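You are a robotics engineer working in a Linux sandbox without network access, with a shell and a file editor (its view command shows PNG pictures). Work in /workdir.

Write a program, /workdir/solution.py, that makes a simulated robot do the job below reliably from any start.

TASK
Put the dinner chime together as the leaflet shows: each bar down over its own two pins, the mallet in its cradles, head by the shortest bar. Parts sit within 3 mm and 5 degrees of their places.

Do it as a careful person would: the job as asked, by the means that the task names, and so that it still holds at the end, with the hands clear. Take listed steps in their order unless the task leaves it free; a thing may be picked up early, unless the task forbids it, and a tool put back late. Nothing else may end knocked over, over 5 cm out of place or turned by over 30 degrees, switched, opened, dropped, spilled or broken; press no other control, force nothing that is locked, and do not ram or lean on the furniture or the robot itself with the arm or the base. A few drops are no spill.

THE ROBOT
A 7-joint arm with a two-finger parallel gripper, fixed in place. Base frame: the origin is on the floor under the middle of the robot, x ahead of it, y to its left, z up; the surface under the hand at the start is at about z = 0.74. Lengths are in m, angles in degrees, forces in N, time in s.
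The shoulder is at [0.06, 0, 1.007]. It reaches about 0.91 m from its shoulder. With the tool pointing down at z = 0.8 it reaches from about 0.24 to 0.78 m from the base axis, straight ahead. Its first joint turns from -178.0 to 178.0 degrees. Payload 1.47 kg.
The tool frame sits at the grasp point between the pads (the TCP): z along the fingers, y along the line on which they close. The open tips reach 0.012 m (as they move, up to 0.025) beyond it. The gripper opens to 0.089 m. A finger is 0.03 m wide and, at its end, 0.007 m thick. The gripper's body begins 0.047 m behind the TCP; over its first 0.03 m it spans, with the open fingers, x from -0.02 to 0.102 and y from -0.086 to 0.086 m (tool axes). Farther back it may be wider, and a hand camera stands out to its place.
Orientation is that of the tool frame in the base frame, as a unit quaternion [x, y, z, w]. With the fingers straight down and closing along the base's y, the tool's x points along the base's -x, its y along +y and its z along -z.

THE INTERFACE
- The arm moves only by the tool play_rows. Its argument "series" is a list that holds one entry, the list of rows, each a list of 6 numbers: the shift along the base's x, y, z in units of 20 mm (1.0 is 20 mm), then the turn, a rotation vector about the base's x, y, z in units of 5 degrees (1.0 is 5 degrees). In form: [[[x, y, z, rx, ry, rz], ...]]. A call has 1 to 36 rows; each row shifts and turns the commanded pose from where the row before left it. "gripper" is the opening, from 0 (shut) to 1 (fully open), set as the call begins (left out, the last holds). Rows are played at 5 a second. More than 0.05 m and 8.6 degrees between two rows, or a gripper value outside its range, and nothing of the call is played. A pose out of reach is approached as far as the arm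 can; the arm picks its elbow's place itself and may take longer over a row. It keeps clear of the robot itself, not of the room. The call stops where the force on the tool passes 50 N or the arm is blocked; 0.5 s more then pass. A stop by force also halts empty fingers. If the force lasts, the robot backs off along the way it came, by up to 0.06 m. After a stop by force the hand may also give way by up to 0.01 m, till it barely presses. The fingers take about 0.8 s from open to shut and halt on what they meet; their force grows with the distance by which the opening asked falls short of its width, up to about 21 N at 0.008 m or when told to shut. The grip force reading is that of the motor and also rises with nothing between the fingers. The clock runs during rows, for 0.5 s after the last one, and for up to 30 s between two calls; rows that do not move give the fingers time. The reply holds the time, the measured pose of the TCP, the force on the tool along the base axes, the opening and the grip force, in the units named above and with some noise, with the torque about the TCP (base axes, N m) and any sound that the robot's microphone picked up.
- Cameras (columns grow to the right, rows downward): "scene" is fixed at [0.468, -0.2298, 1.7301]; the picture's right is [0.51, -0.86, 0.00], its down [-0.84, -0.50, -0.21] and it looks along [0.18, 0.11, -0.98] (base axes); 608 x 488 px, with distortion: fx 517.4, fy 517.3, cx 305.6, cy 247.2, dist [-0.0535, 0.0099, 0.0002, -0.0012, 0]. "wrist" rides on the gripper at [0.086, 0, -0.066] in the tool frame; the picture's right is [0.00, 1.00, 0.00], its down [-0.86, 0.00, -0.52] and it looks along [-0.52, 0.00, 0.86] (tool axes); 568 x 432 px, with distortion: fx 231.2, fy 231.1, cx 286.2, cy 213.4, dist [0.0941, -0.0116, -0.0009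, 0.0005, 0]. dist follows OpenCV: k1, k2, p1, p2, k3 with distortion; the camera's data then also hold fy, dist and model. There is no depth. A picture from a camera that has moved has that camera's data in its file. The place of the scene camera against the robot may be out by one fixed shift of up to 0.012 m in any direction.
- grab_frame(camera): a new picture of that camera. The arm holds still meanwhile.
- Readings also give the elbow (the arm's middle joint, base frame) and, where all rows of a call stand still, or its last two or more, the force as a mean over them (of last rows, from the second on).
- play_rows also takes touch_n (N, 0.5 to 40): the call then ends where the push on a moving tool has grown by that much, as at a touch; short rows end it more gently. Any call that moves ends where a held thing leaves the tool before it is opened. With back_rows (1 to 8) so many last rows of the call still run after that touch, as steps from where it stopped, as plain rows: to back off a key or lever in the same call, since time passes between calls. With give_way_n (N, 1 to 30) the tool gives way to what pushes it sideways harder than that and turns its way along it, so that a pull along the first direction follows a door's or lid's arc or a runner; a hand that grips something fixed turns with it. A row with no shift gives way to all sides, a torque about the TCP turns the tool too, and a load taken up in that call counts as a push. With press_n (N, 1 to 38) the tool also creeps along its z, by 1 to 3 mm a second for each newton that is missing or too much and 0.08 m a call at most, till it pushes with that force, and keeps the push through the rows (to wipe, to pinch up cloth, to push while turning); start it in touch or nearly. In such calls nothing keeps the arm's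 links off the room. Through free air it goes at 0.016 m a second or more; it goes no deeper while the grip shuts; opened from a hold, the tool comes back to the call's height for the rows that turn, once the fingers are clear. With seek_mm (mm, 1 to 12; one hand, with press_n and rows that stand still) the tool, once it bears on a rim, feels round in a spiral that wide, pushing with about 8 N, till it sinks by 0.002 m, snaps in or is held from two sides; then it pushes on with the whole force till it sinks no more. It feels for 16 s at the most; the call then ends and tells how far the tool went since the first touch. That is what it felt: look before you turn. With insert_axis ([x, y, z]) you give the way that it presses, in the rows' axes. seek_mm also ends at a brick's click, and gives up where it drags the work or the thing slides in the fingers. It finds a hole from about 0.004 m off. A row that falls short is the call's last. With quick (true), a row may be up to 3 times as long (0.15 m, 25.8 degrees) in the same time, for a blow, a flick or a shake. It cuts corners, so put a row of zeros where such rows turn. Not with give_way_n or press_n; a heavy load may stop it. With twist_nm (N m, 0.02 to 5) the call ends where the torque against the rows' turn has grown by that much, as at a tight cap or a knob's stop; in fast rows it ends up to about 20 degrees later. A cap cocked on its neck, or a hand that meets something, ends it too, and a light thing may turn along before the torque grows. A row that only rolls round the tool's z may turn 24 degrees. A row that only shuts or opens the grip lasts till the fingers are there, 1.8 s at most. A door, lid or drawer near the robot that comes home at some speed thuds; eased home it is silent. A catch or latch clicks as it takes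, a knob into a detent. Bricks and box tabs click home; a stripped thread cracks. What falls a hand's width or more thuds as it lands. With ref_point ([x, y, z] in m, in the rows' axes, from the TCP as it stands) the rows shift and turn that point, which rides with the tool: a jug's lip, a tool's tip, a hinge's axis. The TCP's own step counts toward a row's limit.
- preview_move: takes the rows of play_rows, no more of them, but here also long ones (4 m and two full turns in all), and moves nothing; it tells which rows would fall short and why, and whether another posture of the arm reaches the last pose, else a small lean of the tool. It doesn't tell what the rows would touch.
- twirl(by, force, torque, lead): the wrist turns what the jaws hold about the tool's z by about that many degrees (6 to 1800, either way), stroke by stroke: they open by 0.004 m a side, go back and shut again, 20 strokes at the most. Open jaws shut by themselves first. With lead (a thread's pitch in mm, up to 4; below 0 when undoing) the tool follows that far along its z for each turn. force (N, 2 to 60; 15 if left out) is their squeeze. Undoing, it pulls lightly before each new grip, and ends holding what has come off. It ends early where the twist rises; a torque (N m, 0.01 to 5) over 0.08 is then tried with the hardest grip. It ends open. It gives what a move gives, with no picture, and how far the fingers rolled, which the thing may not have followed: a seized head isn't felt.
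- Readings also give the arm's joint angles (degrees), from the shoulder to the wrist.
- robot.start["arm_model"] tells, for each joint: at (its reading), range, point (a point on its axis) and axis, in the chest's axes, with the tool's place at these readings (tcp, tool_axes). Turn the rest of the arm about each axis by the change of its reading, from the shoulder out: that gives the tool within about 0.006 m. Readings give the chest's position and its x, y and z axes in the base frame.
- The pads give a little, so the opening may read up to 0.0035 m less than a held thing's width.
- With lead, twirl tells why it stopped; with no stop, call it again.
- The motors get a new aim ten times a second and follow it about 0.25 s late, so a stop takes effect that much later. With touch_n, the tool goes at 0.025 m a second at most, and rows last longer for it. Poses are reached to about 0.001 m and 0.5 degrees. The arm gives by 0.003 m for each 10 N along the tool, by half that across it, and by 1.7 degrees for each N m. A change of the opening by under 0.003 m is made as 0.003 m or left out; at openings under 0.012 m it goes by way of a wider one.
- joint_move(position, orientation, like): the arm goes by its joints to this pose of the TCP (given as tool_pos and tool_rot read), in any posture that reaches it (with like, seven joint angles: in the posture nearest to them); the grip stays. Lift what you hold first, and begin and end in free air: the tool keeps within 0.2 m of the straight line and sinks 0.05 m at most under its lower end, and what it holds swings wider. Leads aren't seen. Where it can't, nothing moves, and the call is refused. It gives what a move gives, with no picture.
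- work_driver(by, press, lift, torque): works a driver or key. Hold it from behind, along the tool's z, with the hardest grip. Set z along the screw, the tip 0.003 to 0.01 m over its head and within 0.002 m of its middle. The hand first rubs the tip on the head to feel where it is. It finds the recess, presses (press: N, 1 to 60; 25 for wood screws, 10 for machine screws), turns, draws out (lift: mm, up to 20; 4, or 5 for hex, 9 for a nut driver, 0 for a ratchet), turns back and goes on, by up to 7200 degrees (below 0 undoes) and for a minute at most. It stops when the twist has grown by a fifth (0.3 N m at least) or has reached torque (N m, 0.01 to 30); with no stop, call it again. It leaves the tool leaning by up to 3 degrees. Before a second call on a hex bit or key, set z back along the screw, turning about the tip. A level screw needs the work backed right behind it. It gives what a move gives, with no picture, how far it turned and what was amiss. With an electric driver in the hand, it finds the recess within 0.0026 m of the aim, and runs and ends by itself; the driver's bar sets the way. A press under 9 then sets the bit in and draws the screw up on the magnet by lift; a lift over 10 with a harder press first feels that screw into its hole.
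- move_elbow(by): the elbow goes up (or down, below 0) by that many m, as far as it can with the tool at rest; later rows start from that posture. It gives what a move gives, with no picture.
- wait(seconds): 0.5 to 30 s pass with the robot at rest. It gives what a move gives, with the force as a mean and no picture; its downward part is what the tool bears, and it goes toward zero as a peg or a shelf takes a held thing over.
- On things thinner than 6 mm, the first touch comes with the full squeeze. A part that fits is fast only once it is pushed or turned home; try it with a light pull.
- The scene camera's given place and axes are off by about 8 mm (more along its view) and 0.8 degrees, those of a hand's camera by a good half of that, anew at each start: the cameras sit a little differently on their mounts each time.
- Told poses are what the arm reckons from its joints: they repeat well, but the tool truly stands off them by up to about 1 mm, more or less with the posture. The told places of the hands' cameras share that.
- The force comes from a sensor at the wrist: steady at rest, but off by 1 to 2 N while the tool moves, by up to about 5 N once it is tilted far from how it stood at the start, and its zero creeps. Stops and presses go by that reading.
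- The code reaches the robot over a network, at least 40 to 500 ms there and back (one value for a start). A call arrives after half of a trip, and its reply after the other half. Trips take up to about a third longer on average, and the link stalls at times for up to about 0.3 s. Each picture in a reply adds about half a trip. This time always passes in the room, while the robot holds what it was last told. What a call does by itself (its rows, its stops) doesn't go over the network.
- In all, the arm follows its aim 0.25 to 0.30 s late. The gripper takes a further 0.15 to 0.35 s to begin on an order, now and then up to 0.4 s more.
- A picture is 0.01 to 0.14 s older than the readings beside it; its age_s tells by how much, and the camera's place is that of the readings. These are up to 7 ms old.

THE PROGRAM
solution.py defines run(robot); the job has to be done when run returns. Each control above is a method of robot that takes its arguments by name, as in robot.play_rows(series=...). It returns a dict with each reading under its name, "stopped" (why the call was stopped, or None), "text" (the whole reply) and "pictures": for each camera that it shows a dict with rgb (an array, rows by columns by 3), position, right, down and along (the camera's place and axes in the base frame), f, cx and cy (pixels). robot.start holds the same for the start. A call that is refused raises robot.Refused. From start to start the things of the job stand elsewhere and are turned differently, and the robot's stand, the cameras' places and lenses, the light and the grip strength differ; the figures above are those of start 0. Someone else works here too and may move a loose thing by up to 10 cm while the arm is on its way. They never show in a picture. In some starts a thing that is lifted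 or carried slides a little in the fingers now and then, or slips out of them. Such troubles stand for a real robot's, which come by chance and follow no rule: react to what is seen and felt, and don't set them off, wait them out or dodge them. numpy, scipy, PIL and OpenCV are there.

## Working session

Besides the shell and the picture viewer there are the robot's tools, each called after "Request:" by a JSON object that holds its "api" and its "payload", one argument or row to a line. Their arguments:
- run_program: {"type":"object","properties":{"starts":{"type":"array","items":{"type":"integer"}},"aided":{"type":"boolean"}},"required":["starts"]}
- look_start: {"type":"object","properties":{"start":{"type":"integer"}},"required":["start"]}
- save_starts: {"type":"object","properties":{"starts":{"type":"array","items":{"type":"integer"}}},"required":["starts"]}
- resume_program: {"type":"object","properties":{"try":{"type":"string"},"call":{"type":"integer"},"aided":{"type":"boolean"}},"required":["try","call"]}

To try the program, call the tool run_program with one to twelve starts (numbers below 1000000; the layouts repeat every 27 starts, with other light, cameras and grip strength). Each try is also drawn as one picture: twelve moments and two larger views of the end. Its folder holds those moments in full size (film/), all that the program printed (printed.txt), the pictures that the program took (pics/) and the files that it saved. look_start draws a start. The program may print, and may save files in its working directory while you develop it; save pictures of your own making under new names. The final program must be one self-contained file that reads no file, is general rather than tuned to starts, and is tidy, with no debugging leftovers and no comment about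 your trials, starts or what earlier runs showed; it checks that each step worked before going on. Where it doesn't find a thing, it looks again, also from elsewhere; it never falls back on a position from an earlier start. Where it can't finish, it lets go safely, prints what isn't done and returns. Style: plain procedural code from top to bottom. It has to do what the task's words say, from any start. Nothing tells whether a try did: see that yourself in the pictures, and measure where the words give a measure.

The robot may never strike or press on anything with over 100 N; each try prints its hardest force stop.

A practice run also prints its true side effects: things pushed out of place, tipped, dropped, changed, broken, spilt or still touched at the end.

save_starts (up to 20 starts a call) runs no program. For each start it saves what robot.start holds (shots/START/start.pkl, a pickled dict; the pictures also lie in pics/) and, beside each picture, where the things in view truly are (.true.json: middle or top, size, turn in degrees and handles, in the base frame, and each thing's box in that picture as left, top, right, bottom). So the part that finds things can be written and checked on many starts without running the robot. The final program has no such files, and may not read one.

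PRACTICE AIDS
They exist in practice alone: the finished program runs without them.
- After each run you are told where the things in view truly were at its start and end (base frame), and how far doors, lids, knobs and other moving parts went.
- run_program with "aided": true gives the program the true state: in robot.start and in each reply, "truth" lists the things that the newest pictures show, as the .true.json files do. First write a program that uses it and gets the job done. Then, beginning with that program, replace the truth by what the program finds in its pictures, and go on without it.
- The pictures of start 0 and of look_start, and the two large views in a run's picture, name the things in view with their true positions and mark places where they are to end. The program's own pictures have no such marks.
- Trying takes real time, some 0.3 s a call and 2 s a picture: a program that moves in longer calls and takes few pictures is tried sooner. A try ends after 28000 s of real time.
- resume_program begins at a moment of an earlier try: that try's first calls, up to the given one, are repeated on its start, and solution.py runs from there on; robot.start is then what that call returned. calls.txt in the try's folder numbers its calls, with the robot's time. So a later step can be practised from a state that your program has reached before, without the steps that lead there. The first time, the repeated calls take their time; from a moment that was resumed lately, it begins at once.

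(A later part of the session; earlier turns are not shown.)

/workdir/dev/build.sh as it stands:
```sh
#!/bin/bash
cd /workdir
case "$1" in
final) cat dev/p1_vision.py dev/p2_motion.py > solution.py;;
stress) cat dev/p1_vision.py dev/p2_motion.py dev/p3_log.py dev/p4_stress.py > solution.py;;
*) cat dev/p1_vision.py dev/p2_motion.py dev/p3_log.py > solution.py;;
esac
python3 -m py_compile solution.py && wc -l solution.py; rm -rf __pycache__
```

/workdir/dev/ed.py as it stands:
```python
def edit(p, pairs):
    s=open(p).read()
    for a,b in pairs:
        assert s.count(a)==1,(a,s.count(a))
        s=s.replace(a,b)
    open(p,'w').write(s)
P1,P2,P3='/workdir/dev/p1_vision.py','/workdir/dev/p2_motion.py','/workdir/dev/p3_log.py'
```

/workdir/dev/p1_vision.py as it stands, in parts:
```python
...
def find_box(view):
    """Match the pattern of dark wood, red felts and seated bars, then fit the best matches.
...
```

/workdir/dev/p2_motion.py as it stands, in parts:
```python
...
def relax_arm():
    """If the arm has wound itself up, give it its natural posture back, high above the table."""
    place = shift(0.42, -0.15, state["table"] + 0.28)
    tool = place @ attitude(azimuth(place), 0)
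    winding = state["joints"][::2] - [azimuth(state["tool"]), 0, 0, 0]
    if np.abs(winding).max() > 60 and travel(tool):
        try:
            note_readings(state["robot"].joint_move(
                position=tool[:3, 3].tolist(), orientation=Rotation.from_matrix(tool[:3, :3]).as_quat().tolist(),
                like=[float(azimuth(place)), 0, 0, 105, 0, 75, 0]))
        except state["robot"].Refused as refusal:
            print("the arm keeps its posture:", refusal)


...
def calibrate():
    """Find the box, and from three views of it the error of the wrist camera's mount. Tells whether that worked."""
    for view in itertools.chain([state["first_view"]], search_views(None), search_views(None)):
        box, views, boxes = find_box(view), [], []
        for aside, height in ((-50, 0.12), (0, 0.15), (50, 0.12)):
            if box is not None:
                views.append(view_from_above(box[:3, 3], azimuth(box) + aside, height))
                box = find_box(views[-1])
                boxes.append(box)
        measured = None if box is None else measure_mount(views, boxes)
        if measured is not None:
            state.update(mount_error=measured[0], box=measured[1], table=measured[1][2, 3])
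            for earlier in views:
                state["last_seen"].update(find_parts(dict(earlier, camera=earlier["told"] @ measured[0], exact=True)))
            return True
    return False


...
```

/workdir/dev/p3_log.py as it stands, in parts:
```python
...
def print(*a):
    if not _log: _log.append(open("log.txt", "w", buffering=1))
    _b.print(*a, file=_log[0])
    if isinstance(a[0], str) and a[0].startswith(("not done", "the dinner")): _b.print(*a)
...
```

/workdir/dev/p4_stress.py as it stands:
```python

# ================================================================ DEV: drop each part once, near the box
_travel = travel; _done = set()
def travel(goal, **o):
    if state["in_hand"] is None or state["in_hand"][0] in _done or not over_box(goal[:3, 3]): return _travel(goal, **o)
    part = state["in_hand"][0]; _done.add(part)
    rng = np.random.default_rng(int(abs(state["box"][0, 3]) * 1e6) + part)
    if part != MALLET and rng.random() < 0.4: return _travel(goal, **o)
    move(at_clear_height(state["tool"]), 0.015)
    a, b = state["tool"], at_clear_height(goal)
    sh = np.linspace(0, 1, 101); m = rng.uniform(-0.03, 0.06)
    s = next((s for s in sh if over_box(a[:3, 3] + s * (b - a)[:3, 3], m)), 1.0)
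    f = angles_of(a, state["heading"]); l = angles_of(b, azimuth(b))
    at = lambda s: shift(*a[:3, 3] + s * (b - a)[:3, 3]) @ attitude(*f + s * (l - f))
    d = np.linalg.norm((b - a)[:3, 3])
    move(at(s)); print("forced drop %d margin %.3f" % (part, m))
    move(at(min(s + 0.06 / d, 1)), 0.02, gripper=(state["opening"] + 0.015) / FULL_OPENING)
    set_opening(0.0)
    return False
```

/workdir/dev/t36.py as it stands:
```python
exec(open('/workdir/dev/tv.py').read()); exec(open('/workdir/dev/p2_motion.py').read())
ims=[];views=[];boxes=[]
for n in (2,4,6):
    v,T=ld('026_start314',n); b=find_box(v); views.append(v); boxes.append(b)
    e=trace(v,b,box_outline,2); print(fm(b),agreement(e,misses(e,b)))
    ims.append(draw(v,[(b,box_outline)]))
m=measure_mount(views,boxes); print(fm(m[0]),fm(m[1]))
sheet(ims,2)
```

View /workdir/dev/a.png

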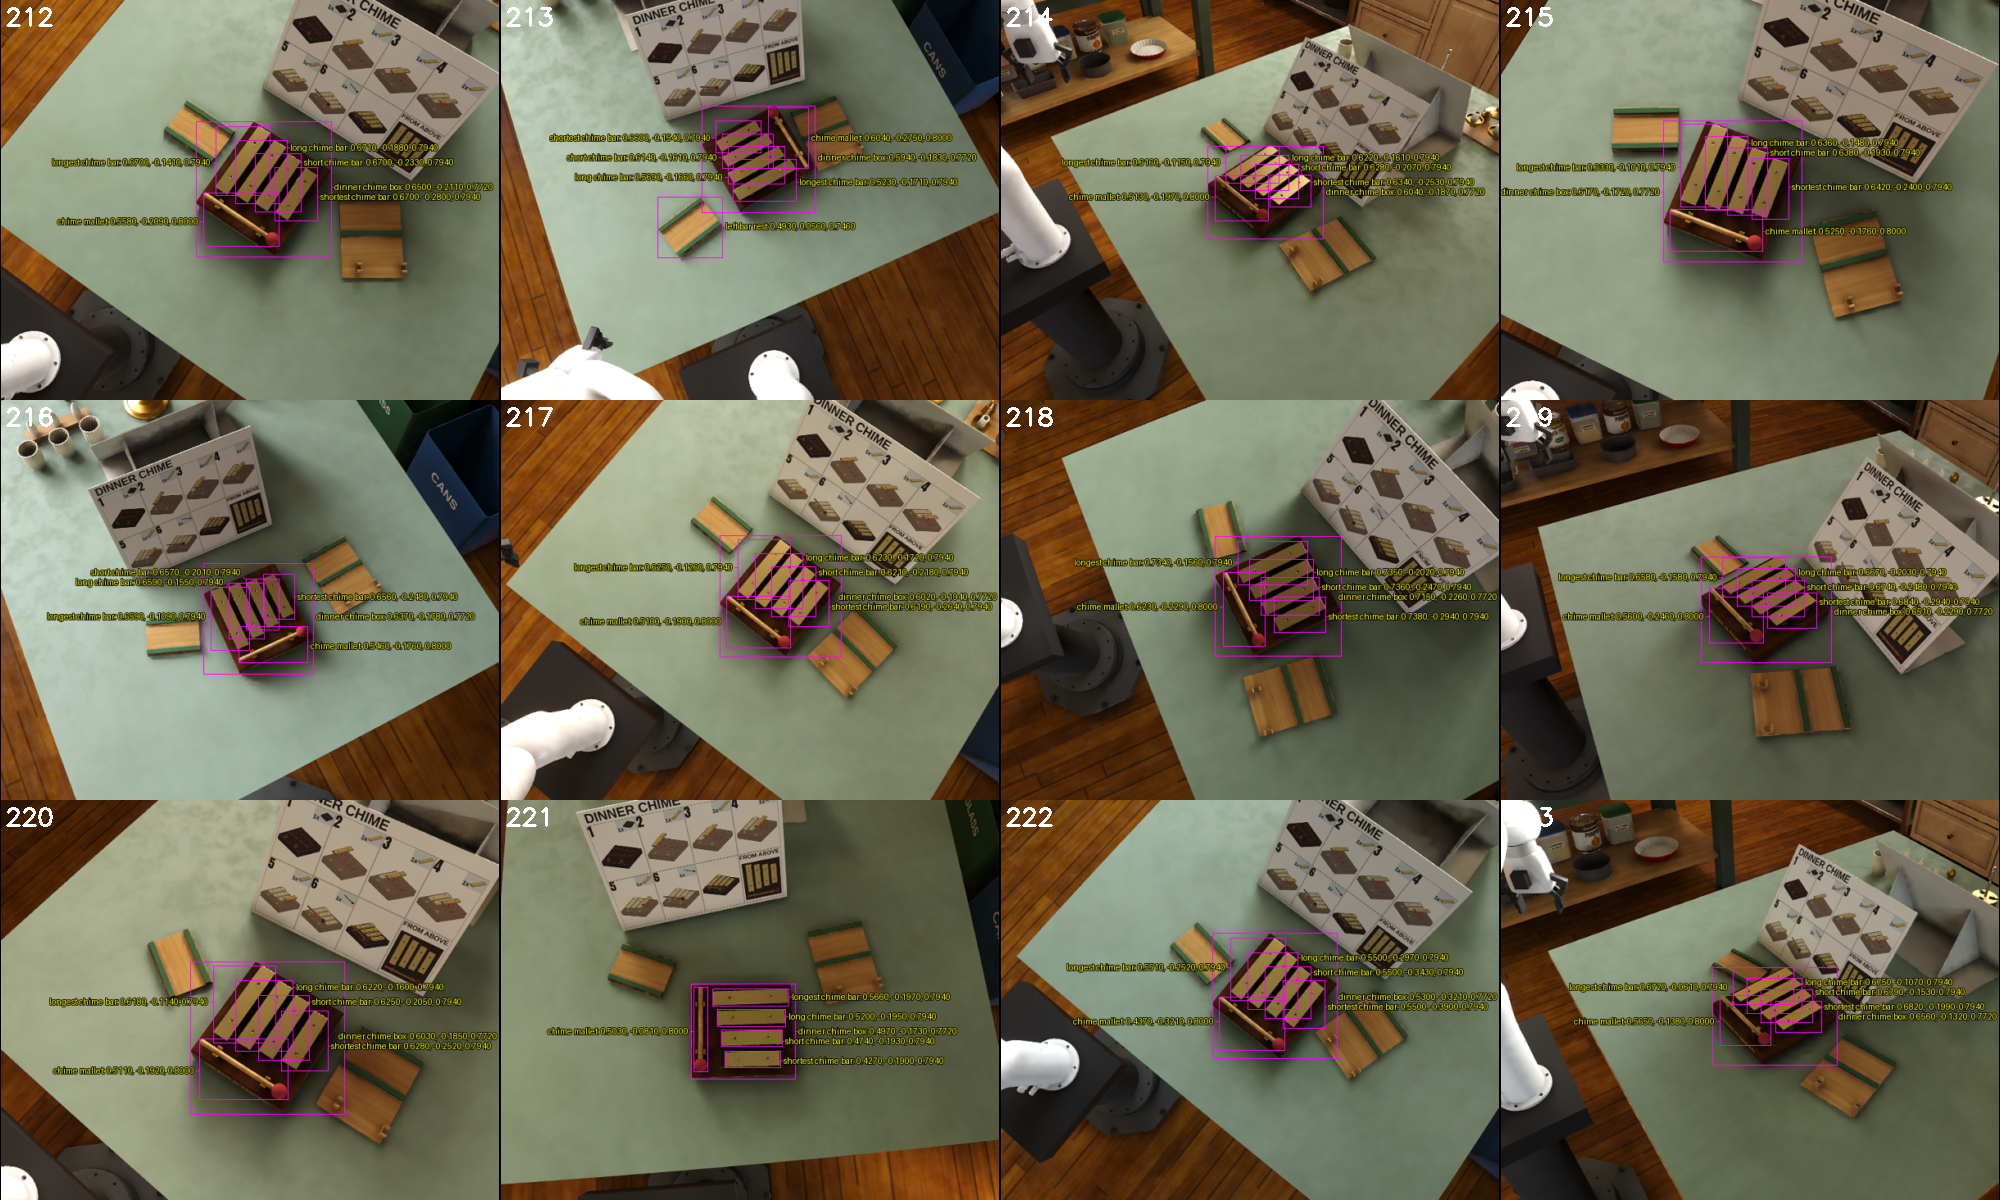

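```bash
cd /workdir && head -120 runs/026_start314/log.txt | grep -v TRUTH | cut -c1-210 | sed -n 1,75p; sed -i 's/for n in (2,4,6)/for n in (3,5,7)/' dev/t36.py; python3 dev/t36.py
```

```text
  find_box = <0.6312 -0.2575 0.7425 | -85.6 0.2 0.4>  (1.0s)
    #1 t9 rows36 {'gripper': 1.0} <0.5928 -0.1867 0.8970 | -33.1 21.0 -0.3> F [-0.3, -0.5, -0.1] op 0.0888 J [117, -16, -134, 121, -34, 31, 40] 
    #2 t11 rows9 {'gripper': 1.0} <0.6231 -0.2283 0.8586 | -74.4 25.1 -0.1> F [0.11, -0.87, -0.12] op 0.0888 J [138, -29, -151, 104, -51, 47, 92] 
    #3 picture wrist
  find_box = <0.6180 -0.2624 0.7281 | -86.4 0.3 -0.2>  (0.7s)
    #4 t15 rows11 {'gripper': 1.0} <0.5908 -0.2502 0.8904 | -25.2 25.0 0.0> F [-0.26, -0.45, 0.41] op 0.0888 J [104, -23, -129, 120, -40, 24, 28] 
    #5 picture wrist
  find_box = <0.6154 -0.2653 0.7294 | -86.4 0.4 -0.2>  (0.7s)
    #6 t18 rows11 {'gripper': 1.0} <0.5878 -0.2778 0.8599 | 24.5 24.9 -0.1> F [-0.11, -0.21, 0.84] op 0.0888 J [88, -50, -112, 109, -38, 40, -35] 
    #7 picture wrist
  find_box = <0.6154 -0.2701 0.7284 | -86.3 0.4 -0.5>  (0.7s)
  measure_mount = (<-0.0013 -0.0029 -0.0117 | 0.0 0.2 0.3>, <0.6203 -0.2674 0.7398 | -86.4 0.0 -0.0>)  (0.1s)
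  find_parts = {}  (3.0s)
  find_parts = {1:<0.6621 -0.0890 0.7585 | -1.0 -0.1 -0.2>, 3:<0.6632 -0.0183 0.7586 | -3.2 -2.5 2.3>}  (10.1s)
  find_parts = {1:<0.6613 -0.0892 0.7582 | -0.4 0.7 -0.4>}  (5.0s)
>> fit_part (0, 0)
    #8 t40 rows11 {} <0.4206 -0.1499 1.0194 | -22.7 -0.0 0.2> F [-0.7, -0.11, 0.32] op 0.0888 J [37, -28, -50, 125, -22, 76, 19] 
    #9 joint_move [0.4203, -0.1494, 1.0195] [-22.0, -17.0, -0.0, 126.0, -0.0, 71.0, 0.0] None
  find_parts = {0:<0.7298 -0.5041 0.7499 | -3.1 -0.0 -0.0>, 2:<0.7379 -0.4297 0.7439 | -3.2 -0.1 -0.0>, 3:<0.6797 0.0123 0.7477 | -179.6 -0.2 0.0>, 1:<0.6757 -0.0723 0.7558 | 179.8 -0.1 0.0>, 4:<0.3887 -0.5977 
    #10 t47 rows18 {'gripper': 1.0} <0.6880 -0.4942 0.8597 | -3.1 24.9 0.3> F [-0.04, -0.61, 0.82] op 0.0888 J [-42, 71, 1, 31, 17, 60, -45] 
    #11 picture wrist
  find_parts = {0:<0.7099 -0.5174 0.7627 | 176.3 -0.1 -0.6>, 2:<0.7147 -0.4466 0.7621 | 176.7 -0.9 -6.4>}  (6.5s)
  off_seat = (0.3344, 0.0317)  (0.0s)
>> pick (0, <0.7099 -0.5174 0.7627 | 176.3 -0.1 -0.6>, 0)
  plan_grip = (<0.7032 -0.5172 0.7827 | -3.7 44.9 0.6>, 0.0480, <-0.0093 -0.0000 0.0189 | -180.0 -45.0 0.0>)  (0.0s)
    #12 t56 rows6 {'gripper': 0.54} <0.7033 -0.5170 0.8523 | -3.8 44.7 0.7> F [0.07, -0.68, 1.01] op 0.0483 J [-50, 65, 15, 52, 30, 34, -65] 
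    #13 t58 rows6 {'touch_n': 4.0, 'gripper': 0.54} <0.7029 -0.5169 0.8327 | -3.8 45.1 0.3> F [0.01, -0.43, 1.6] op 0.0483 J [-51, 67, 16, 52, 31, 32, -67] 
    #14 picture wrist
  refit = <0.7094 -0.5175 0.7625 | 176.3 -0.7 -0.5>  (0.0s)
  plan_grip = (<0.7029 -0.5172 0.7826 | -3.7 44.3 0.5>, 0.0480, <-0.0093 -0.0000 0.0189 | -180.0 -45.0 0.0>)  (0.0s)
    #15 t60 rows7 {'touch_n': 4.0, 'gripper': 0.54} <0.7035 -0.5178 0.8130 | -3.3 44.2 0.8> F [-0.22, -0.5, 0.6] op 0.0483 J [-50, 70, 16, 48, 30, 34, -67] 
    #16 picture wrist
  refit = <0.7091 -0.5173 0.7629 | 176.4 -0.1 -0.4>  (0.0s)
    #17 t62 rows9 {'touch_n': 4.0} <0.7029 -0.5168 0.7829 | -3.7 44.3 0.3> F [-0.07, -0.34, 0.82] op 0.0483 J [-50, 73, 16, 48, 30, 30, -69] 
    #18 picture wrist
  refit = <0.7087 -0.5174 0.7631 | 176.4 -0.3 -0.4>  (0.0s)
    #19 t64 rows3 {'gripper': 0.0} <0.7029 -0.5169 0.7828 | -3.8 44.3 0.2> F [-0.18, -0.31, 0.91] op 0.0321 J [-50, 73, 16, 48, 30, 30, -69] 
    #20 t66 rows6 {} <0.7025 -0.5168 0.8079 | -3.7 44.2 0.3> F [-0.11, -0.09, -0.22] op 0.0321 J [-50, 70, 16, 50, 30, 31, -67] 
    #21 picture wrist
  measure_in_hand = True (-0.0092, -0.0004, 0.0179) tip -44.8 <0.7084 -0.5167 0.7887 | 176.4 -0.6 -0.6> (0.0s)
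  pick = True  (0.2s)
>> set_in (0)
  off_seat = (0.3333, 0.0062)  (0.0s)
    #22 t68 rows6 {} <0.7027 -0.5173 0.8523 | -3.8 44.2 0.2> F [-0.11, -0.16, -0.19] op 0.0321 J [-50, 65, 15, 52, 29, 34, -64] 
    #23 t71 rows13 {} <0.6296 -0.1982 0.8527 | 3.2 44.7 -0.3> F [-0.24, -0.16, -0.24] op 0.0321 J [-71, 36, 60, 125, 53, -11, -88] 
    #24 picture wrist
  measure_in_hand = True (-0.0114, -0.0001, 0.0201) tip -44.4 <0.6357 -0.1979 0.8304 | -176.9 0.3 0.0> (0.0s)
  update_box = True <0.6200 -0.2692 0.7424 | -86.3 -0.0 0.0> (0.0s)
  off_seat = (0.0016, 0.0337)  (0.0s)
    #25 t73 rows6 {'touch_n': 4.0} <0.6303 -0.1990 0.8388 | 4.2 44.7 -0.3> F [-0.26, -0.49, -0.4] op 0.0321 J [-72, 39, 60, 124, 51, -12, -89] 
    #26 picture wrist
  measure_in_hand = True (-0.0115, 0.0001, 0.0203) tip -44.2 <0.6364 -0.1988 0.8163 | -175.8 0.5 -0.0> (0.0s)
  update_box = True <0.6198 -0.2696 0.7422 | -86.2 -0.0 0.1> (0.0s)
  off_seat = (0.0016, 0.0199)  (0.0s)
    #27 t75 rows6 {'touch_n': 4.0} <0.6292 -0.1990 0.8395 | 3.7 44.6 -0.3> F [-0.34, -0.22, -0.19] op 0.0321 J [-72, 39, 60, 124, 51, -13, -89] 
    #28 picture wrist
  measure_in_hand = True (-0.0115, 0.0001, 0.0203) tip -44.1 <0.6353 -0.1988 0.8169 | -176.3 0.4 -0.0> (0.0s)
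  update_box = True <0.6199 -0.2693 0.7424 | -86.2 -0.0 0.1> (0.0s)
  off_seat = (0.0004, 0.0204)  (0.0s)
    #29 t77 rows7 {'touch_n': 3.0} <0.6287 -0.2005 0.8205 | 3.8 44.0 -0.4> F [-0.7, 0.0, 1.2] op 0.0321 J [-71, 43, 59, 124, 49, -15, -89] ["stopped in row 6: the force on the tool changed by as much as was ask
    #30 t78 rows6 {'touch_n': 3.0} <0.6294 -0.2004 0.8205 | 3.8 44.0 -0.4> F [-0.4, 0.1, 1.1] op 0.0321 J [-71, 43, 59, 124, 49, -15, -89] ["stopped in row 2: the force on the tool changed by as much as was ask
    #31 picture wrist
  measure_in_hand = True (-0.0113, -0.0006, 0.0198) tip -44.4 <0.6350 -0.1996 0.7985 | -176.3 -0.4 0.1> (0.0s)
  update_box = True <0.6197 -0.2691 0.7423 | -86.2 -0.0 0.0> (0.0s)
  off_seat = (0.0007, 0.0020)  (0.0s)
  set_in = True  (0.3s)
    #32 t80 rows6 {} <0.6295 -0.2003 0.8213 | 3.7 43.9 -0.4> F [0.08, -0.21, -0.36] op 0.0321 J [-70, 42, 59, 124, 49, -15, -89] 
    #33 t81 rows3 {'gripper': 0.45} <0.6294 -0.2003 0.8213 | 3.7 43.9 -0.4> F [0.2, -0.3, 0.74] op 0.0405 J [-70, 42, 59, 124, 49, -15, -89] 
    #34 t83 rows6 {} <0.6288 -0.2005 0.8615 | 3.8 43.9 -0.4> F [0.26, -0.15, 0.81] op 0.0405 J [-69, 32, 56, 125, 52, -7, -85] 
    #35 picture wrist
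  update_box = True <0.6201 -0.2692 0.7427 | -86.3 -0.0 0.1> (0.0s)
  refit = <0.6360 -0.1996 0.7981 | 3.8 0.3 -0.1>  (0.0s)
  off_seat = (0.0008, 0.0012)  (0.0s)
  is_seated = True  (0.0s)
  fit_part = True  (8.1s)
<0.6180 -0.2624 0.7281 | -86.4 0.3 -0.2> 0.9621327254305978
<0.6154 -0.2653 0.7294 | -86.4 0.4 -0.2> 0.9897959183673469
<0.6154 -0.2701 0.7284 | -86.3 0.4 -0.5> 0.9845360824742269
<-0.0013 -0.0029 -0.0117 | 0.0 0.2 0.3> <0.6203 -0.2674 0.7398 | -86.4 0.0 -0.0>
```

```bash
cd /workdir && for d in runs/0{09,13,16,20,26}_*; do echo $(basename $d) $(grep -m1 'measure_mount = (' $d/log.txt | sed 's/.*= (<//; s/>.*//') $(grep 'update_box = True' $d/log.txt | awk '{s+=$6; n++} END {printf "z %.4f", s/n}'); done | sort -k4 -g | awk 'NR<=8 || NR>54'
```

```text
009_start4 -0.0022 0.0023 -0.0124 | -0.1 -0.3 -0.2 z 0.7382
026_start314 -0.0013 -0.0029 -0.0117 | 0.0 0.2 0.3 z 0.7414
026_start322 0.0065 0.0017 -0.0106 | 0.0 -0.4 -0.0 z 0.7400
026_start313 -0.0034 -0.0013 -0.0105 | -0.0 -0.4 0.5 z 0.7400
009_start22 -0.0007 -0.0027 -0.0091 | -0.0 0.0 0.1 z 0.7400
013_start22 -0.0008 -0.0026 -0.0091 | -0.1 0.0 0.2 z 0.7399
020_start114 0.0018 -0.0006 -0.0086 | -0.0 0.2 -0.1 z 0.7397
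026_start318 -0.0010 0.0039 -0.0085 | -0.1 -0.2 0.3 z 0.7377
020_start115 -0.0045 0.0011 0.0072 | 0.0 -0.2 0.1 z 0.7402
013_start36 0.0034 -0.0046 0.0080 | 0.0 0.1 0.1 z 0.7402
013_start28 -0.0007 0.0003 0.0083 | 0.1 0.1 0.0 z 0.7403
009_start11 0.0076 0.0058 0.0087 | -0.1 -0.1 0.1 z 0.7401
016_start109 -0.0008 0.0020 0.0090 | 0.1 -0.0 -0.2 z 0.7401
009_start8 -0.0035 0.0000 0.0112 | -0.0 -0.3 0.1 z 0.7402
```

```bash
cd /workdir && cat > dev/t37.py <<'E'
import glob,re,sys,os,numpy as np
R=[]
for d in [d for p in sys.argv[1:] for d in sorted(glob.glob('/workdir/runs/'+p+'*'))]:
    L=open(d+'/log.txt').read().split('\n'); J=[];z=[];cal=True;j=None;dz=[];tz=None
    for l in L:
        m=re.search(r' J (\[.*?\])',l)
        if m: j=eval(m[1])
        if cal and 'picture wrist' in l: J.append(j)
        if 'measure_mount = (' in l: cal=False
        if 'update_box = True' in l: z.append(float(l.split()[5]))
        m=re.match(r"  find_parts = .*",l)
        m=re.match(r">> pick \(([0-3]), <(.*?)\|",l)
        if m and abs(float(m[2].split()[2])-.7565)<.009: dz.append(float(m[2].split()[2])-.7565)
    R.append((max(abs(j[2]) for j in J[-3:]),os.path.basename(d),(np.mean(z)-.74)*1e3,np.std(z)*1e3,np.mean(dz)*1e3,J[-2]))
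R.sort()
for lo,hi in ((0,30),(30,60),(60,200)):
    S=[r for r in R if lo<=r[0]<hi]; print(lo,hi,len(S),'box z err rms %.2f max %.2f'%(np.sqrt(np.mean([r[2]**2 for r in S])),max(abs(r[2]) for r in S)),'bar z err',np.percentile([r[4] for r in S],[0,50,100]).round(1))
for r in R:
    if r[0]>=60 or abs(r[2])>0.5: print(r[1],r[0],'box %.1f±%.1f bar %.1f'%r[2:5],r[5])
E
python3 dev/t37.py 009_ 013_ 016_ 020_ 026_
```

```text
0 30 2 box z err rms 0.23 max 0.27 bar z err [-0.1  0.9  1.9]
30 60 29 box z err rms 0.12 max 0.26 bar z err [-0.9  0.4  2.2]
60 200 29 box z err rms 0.67 max 2.28 bar z err [-3.7  0.3  6.2]
009_start16 60 box 0.1±0.2 bar 0.3 [-63, 7, 38, 134, -14, 15, 10]
013_start36 60 box 0.2±0.1 bar 1.3 [-58, 23, 38, 115, -31, 23, 22]
016_start102 60 box -0.1±0.1 bar -0.4 [17, 11, -38, 130, 19, 17, -14]
026_start321 60 box -0.1±0.2 bar 0.4 [20, 8, -39, 133, 14, 16, -11]
013_start34 61 box -0.1±0.1 bar 0.6 [-51, 18, 38, 122, -27, 20, 20]
009_start15 63 box 0.0±0.3 bar -0.4 [-58, 10, 40, 131, -20, 17, 15]
020_start114 63 box -0.3±0.1 bar 1.1 [-4, 20, -26, 116, 21, 22, -15]
020_start121 64 box 0.1±0.2 bar -0.5 [-64, 27, 45, 113, -39, 26, 27]
009_start11 65 box 0.1±0.1 bar 0.3 [37, 23, -53, 120, 42, 25, -29]
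009_start21 65 box 0.3±0.2 bar 0.0 [-64, 12, 42, 130, -22, 18, 17]
013_start38 65 box -0.1±0.1 bar 1.1 [-58, 30, 46, 110, -43, 28, 29]
026_start213 65 box 0.2±0.1 bar 0.1 [-64, 8, 44, 133, -18, 16, 14]
026_start322 67 box 0.0±0.3 bar -0.3 [27, 11, -44, 130, 21, 18, -16]
020_start122 68 box 0.2±0.1 bar 0.3 [-8, -14, -16, 155, -12, 13, 8]
026_start307 68 box 0.3±0.2 bar 0.4 [-69, 8, 48, 134, -19, 16, 14]
013_start28 69 box 0.3±0.1 bar 0.0 [35, 14, -54, 130, 28, 18, -21]
020_start120 69 box 0.0±0.1 bar -0.5 [16, 21, -49, 122, 37, 22, -27]
009_start8 71 box 0.2±0.2 bar 0.7 [-90, 0, 71, 142, 1, 13, -1]
026_start315 71 box 0.0±0.1 bar 1.3 [-78, 28, 58, 117, -49, 28, 34]
009_start4 126 box -1.8±0.9 bar -2.4 [-130, -19, 112, 130, 43, 23, -31]
026_start318 135 box -2.3±1.2 bar -3.7 [-156, -12, 135, 130, 22, 18, -16]
016_start103 136 box 0.2±0.2 bar 0.1 [-163, -30, 136, 108, 40, 29, -26]
016_start108 140 box -0.2±0.2 bar 2.2 [-157, -16, 140, 125, 27, 19, -20]
016_start110 148 box -0.8±0.4 bar -1.5 [119, -39, -130, 100, -51, 36, 32]
013_start30 149 box 0.9±0.4 bar 1.7 [110, -26, -129, 116, -43, 27, 30]
013_start9 149 box 0.1±0.2 bar 0.7 [111, -28, -130, 114, -43, 27, 29]
016_start111 149 box 0.0±0.1 bar 2.3 [95, -8, -121, 136, -22, 16, 16]
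020_start117 150 box -0.6±0.4 bar -1.2 [111, -28, -130, 114, -43, 28, 30]
026_start314 151 box 1.4±2.1 bar 6.2 [104, -23, -129, 120, -40, 24, 28]
```

```bash
cd /workdir && cat > /tmp/e5.py <<'E'
exec(open('/workdir/dev/ed.py').read())
edit(P2,[('''    """If the arm has wound itself up, give it its natural posture back, high above the table."""
''','''    """If the arm has wound itself up, give it its natural posture back, high above the table.

    The told pose of the tool is off by an amount that depends on the posture, so all measuring is done in this one.
    """
'''),('''        box, views, boxes = find_box(view), [], []
''','''        box, views, boxes = find_box(view), [], []
        relax_arm()
''')])
E
python3 /tmp/e5.py; dev/build.sh
python3 - <<'E'
import glob,re,os,numpy as np
o=[]
for d in [d for p in ('009_','013_','016_','020_','026_') for d in sorted(glob.glob('/workdir/runs/'+p+'*'))]:
    L=open(d+'/log.txt').read().split('\n'); j=None; cal=True
    for l in L:
        m=re.search(r' J (\[.*?\])',l)
        if m: j=eval(m[1])
        if 'measure_mount = (' in l: cal=False
        if not cal and 'update_box = True' in l: o.append((abs(j[2]),(float(l.split()[5])-.74)*1e3))
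o=np.array(o); print(np.histogram(o[:,0],[0,30,60,90,120,200])[0])
E
grep -v '^    #.*rows' runs/026_start322/log.txt | grep -B14 'fit_part = False' | cut -c1-170; grep -v '^    #.*rows' runs/026_start322/log.txt | tail -42 | cut -c1-150
```

```text
1232 solution.py
[1087  345   90    7    7]
  measure_in_hand = True (-0.0049, 0.0007, 0.0170) tip -25.5 <0.6154 -0.1143 0.8154 | -172.2 -0.5 -0.1> (0.0s)
  update_box = True <0.6051 -0.1857 0.7398 | -82.4 0.0 -0.0> (0.0s)
  off_seat = (0.0008, 0.0214)  (0.0s)
    #29 picture wrist
      TRUTH longest chime bar ([0.616, -0.115, 0.795], -83.0, 0)
  measure_in_hand = True (-0.0048, 0.0007, 0.0165) tip -26.2 <0.6161 -0.1145 0.7983 | -172.4 -0.7 0.2> (0.0s)
  update_box = True <0.6053 -0.1857 0.7398 | -82.4 0.0 0.0> (0.0s)
  off_seat = (0.0002, 0.0044)  (0.0s)
  set_in = True  (0.3s)
    #33 picture wrist
  update_box = True <0.6053 -0.1854 0.7398 | -82.4 0.1 0.0> (0.0s)
  refit = <0.6162 -0.1140 0.7999 | 7.5 1.1 0.1>  (0.0s)
  off_seat = (0.0005, 0.0065)  (0.0s)
  is_seated = False  (0.0s)
  fit_part = False  (5.5s)
--
  measure_in_hand = True (-0.0041, 0.0004, 0.0192) tip -23.8 <0.6278 -0.2056 0.8148 | -172.4 -0.1 0.1> (0.0s)
  update_box = True <0.6046 -0.1856 0.7403 | -82.4 0.0 0.0> (0.0s)
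  off_seat = (0.0004, 0.0201)  (0.0s)
    #82 picture wrist
      TRUTH short chime bar ([0.627, -0.207, 0.795], -83.0, 0)
  measure_in_hand = True (-0.0040, 0.0005, 0.0190) tip -23.6 <0.6274 -0.2056 0.7969 | -172.4 0.6 -0.2> (0.0s)
  update_box = True <0.6043 -0.1854 0.7405 | -82.4 0.0 0.0> (0.0s)
  off_seat = (0.0004, 0.0023)  (0.0s)
  set_in = True  (0.6s)
    #86 picture wrist
  update_box = True <0.6043 -0.1855 0.7401 | -82.4 0.0 0.0> (0.0s)
  refit = <0.6274 -0.2055 0.7988 | 7.4 -3.0 0.2>  (0.0s)
  off_seat = (0.0004, 0.0062)  (0.0s)
  is_seated = False  (0.0s)
  fit_part = False  (4.7s)
      TRUTH chime mallet ([0.513, -0.198, 0.838], -83.0, 10)
  measure_in_hand = True (-0.0169, 0.0003, 0.0142) tip -22.2 <0.5137 -0.1984 0.8385 | -82.9 5.4 -0.0> (0.0s)
  update_box = True <0.6050 -0.1849 0.7402 | -82.4 0.0 0.0> (0.0s)
  off_seat = (0.0019, 0.0432)  (0.0s)
    #137 picture wrist
      TRUTH chime mallet ([0.513, -0.196, 0.819], -83.0, 9)
  measure_in_hand = True (-0.0171, 0.0002, 0.0141) tip -21.8 <0.5135 -0.1967 0.8200 | -82.4 0.6 0.1> (0.0s)
  update_box = True <0.6049 -0.1851 0.7402 | -82.4 -0.0 0.0> (0.0s)
  off_seat = (0.0003, 0.0204)  (0.0s)
    #140 picture wrist
      TRUTH chime mallet ([0.513, -0.197, 0.8], -83.0, 9)
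  measure_in_hand = True (-0.0163, 0.0001, 0.0144) tip -20.6 <0.5139 -0.1965 0.8011 | -82.4 1.2 -0.1> (0.0s)
  update_box = True <0.6049 -0.1847 0.7398 | -82.5 -0.0 0.0> (0.0s)
  off_seat = (0.0003, 0.0024)  (0.0s)
  set_in = True  (0.2s)
    #144 picture wrist
  update_box = True <0.6048 -0.1849 0.7402 | -82.4 0.0 0.0> (0.0s)
  refit = <0.5138 -0.1959 0.8010 | -82.2 -0.1 0.0>  (0.0s)
  off_seat = (0.0009, 0.0010)  (0.0s)
  is_seated = True  (0.0s)
  fit_part = True  (5.2s)
    #146 picture wrist
  update_box = True <0.6046 -0.1850 0.7399 | -82.5 0.0 0.0> (0.0s)
  refit = None  (0.0s)
  is_seated = False  (0.0s)
    #148 picture wrist
  refit = <0.6163 -0.1136 0.7965 | 7.4 -0.5 0.1>  (0.0s)
  off_seat = (0.0010, 0.0025)  (0.0s)
  is_seated = True  (0.0s)
  refit = <0.6227 -0.1597 0.7966 | 7.5 0.9 0.2>  (0.0s)
  off_seat = (0.0013, 0.0029)  (0.0s)
  is_seated = True  (0.0s)
  refit = <0.6277 -0.2046 0.7971 | 7.4 0.4 -0.1>  (0.0s)
  off_seat = (0.0007, 0.0030)  (0.0s)
  is_seated = True  (0.0s)
  refit = <0.6344 -0.2516 0.7956 | 7.4 0.8 0.2>  (0.0s)
  off_seat = (0.0013, 0.0016)  (0.0s)
  is_seated = True  (0.0s)
  refit = <0.5128 -0.1967 0.7993 | -82.4 0.4 0.0>  (0.0s)
  off_seat = (0.0006, 0.0009)  (0.0s)
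  is_seated = True  (0.0s)
the dinner chime is together
```

```bash
cd /workdir; ls dev | head -100; cat dev/build.sh; wc -l dev/p1_vision.py dev/p2_motion.py solution.py
```

```text
a.png
after.py
b.png
base.py
brief.sh
build.sh
c.png
chk.py
ed.py
ends.py
final_021.py
fitgeo.py
geo.py
geo0.pkl
merr.py
merr2.py
merr3.py
merr4.py
merr5.py
p1_vision.py
p2_motion.py
p2_old.py
p3_log.py
p4_stress.py
reach.py
reach2.py
score.py
sheet.py
sheet0.png
sheet18.png
sheet9.png
show.py
t1.py
t10.py
t11.py
t12.py
t13.py
t14.py
t15.py
t16.py
t17.py
t18.py
t19.py
t2.py
t20.py
t21.py
t22.py
t23.py
t24.py
t25.py
t26.py
t27.py
t28.py
t29.py
t3.py
t30.py
t31.py
t32.py
t33.py
t34.py
t35.py
t36.py
t37.py
t4.py
t5.py
t6.py
t7.py
t8.py
t9.py
tv.py
#!/bin/bash
cd /workdir
case "$1" in
final) cat dev/p1_vision.py dev/p2_motion.py > solution.py;;
stress) cat dev/p1_vision.py dev/p2_motion.py dev/p3_log.py dev/p4_stress.py > solution.py;;
*) cat dev/p1_vision.py dev/p2_motion.py dev/p3_log.py > solution.py;;
esac
python3 -m py_compile solution.py && wc -l solution.py; rm -rf __pycache__
   546 dev/p1_vision.py
   625 dev/p2_motion.py
  1232 solution.py
  2403 total
```

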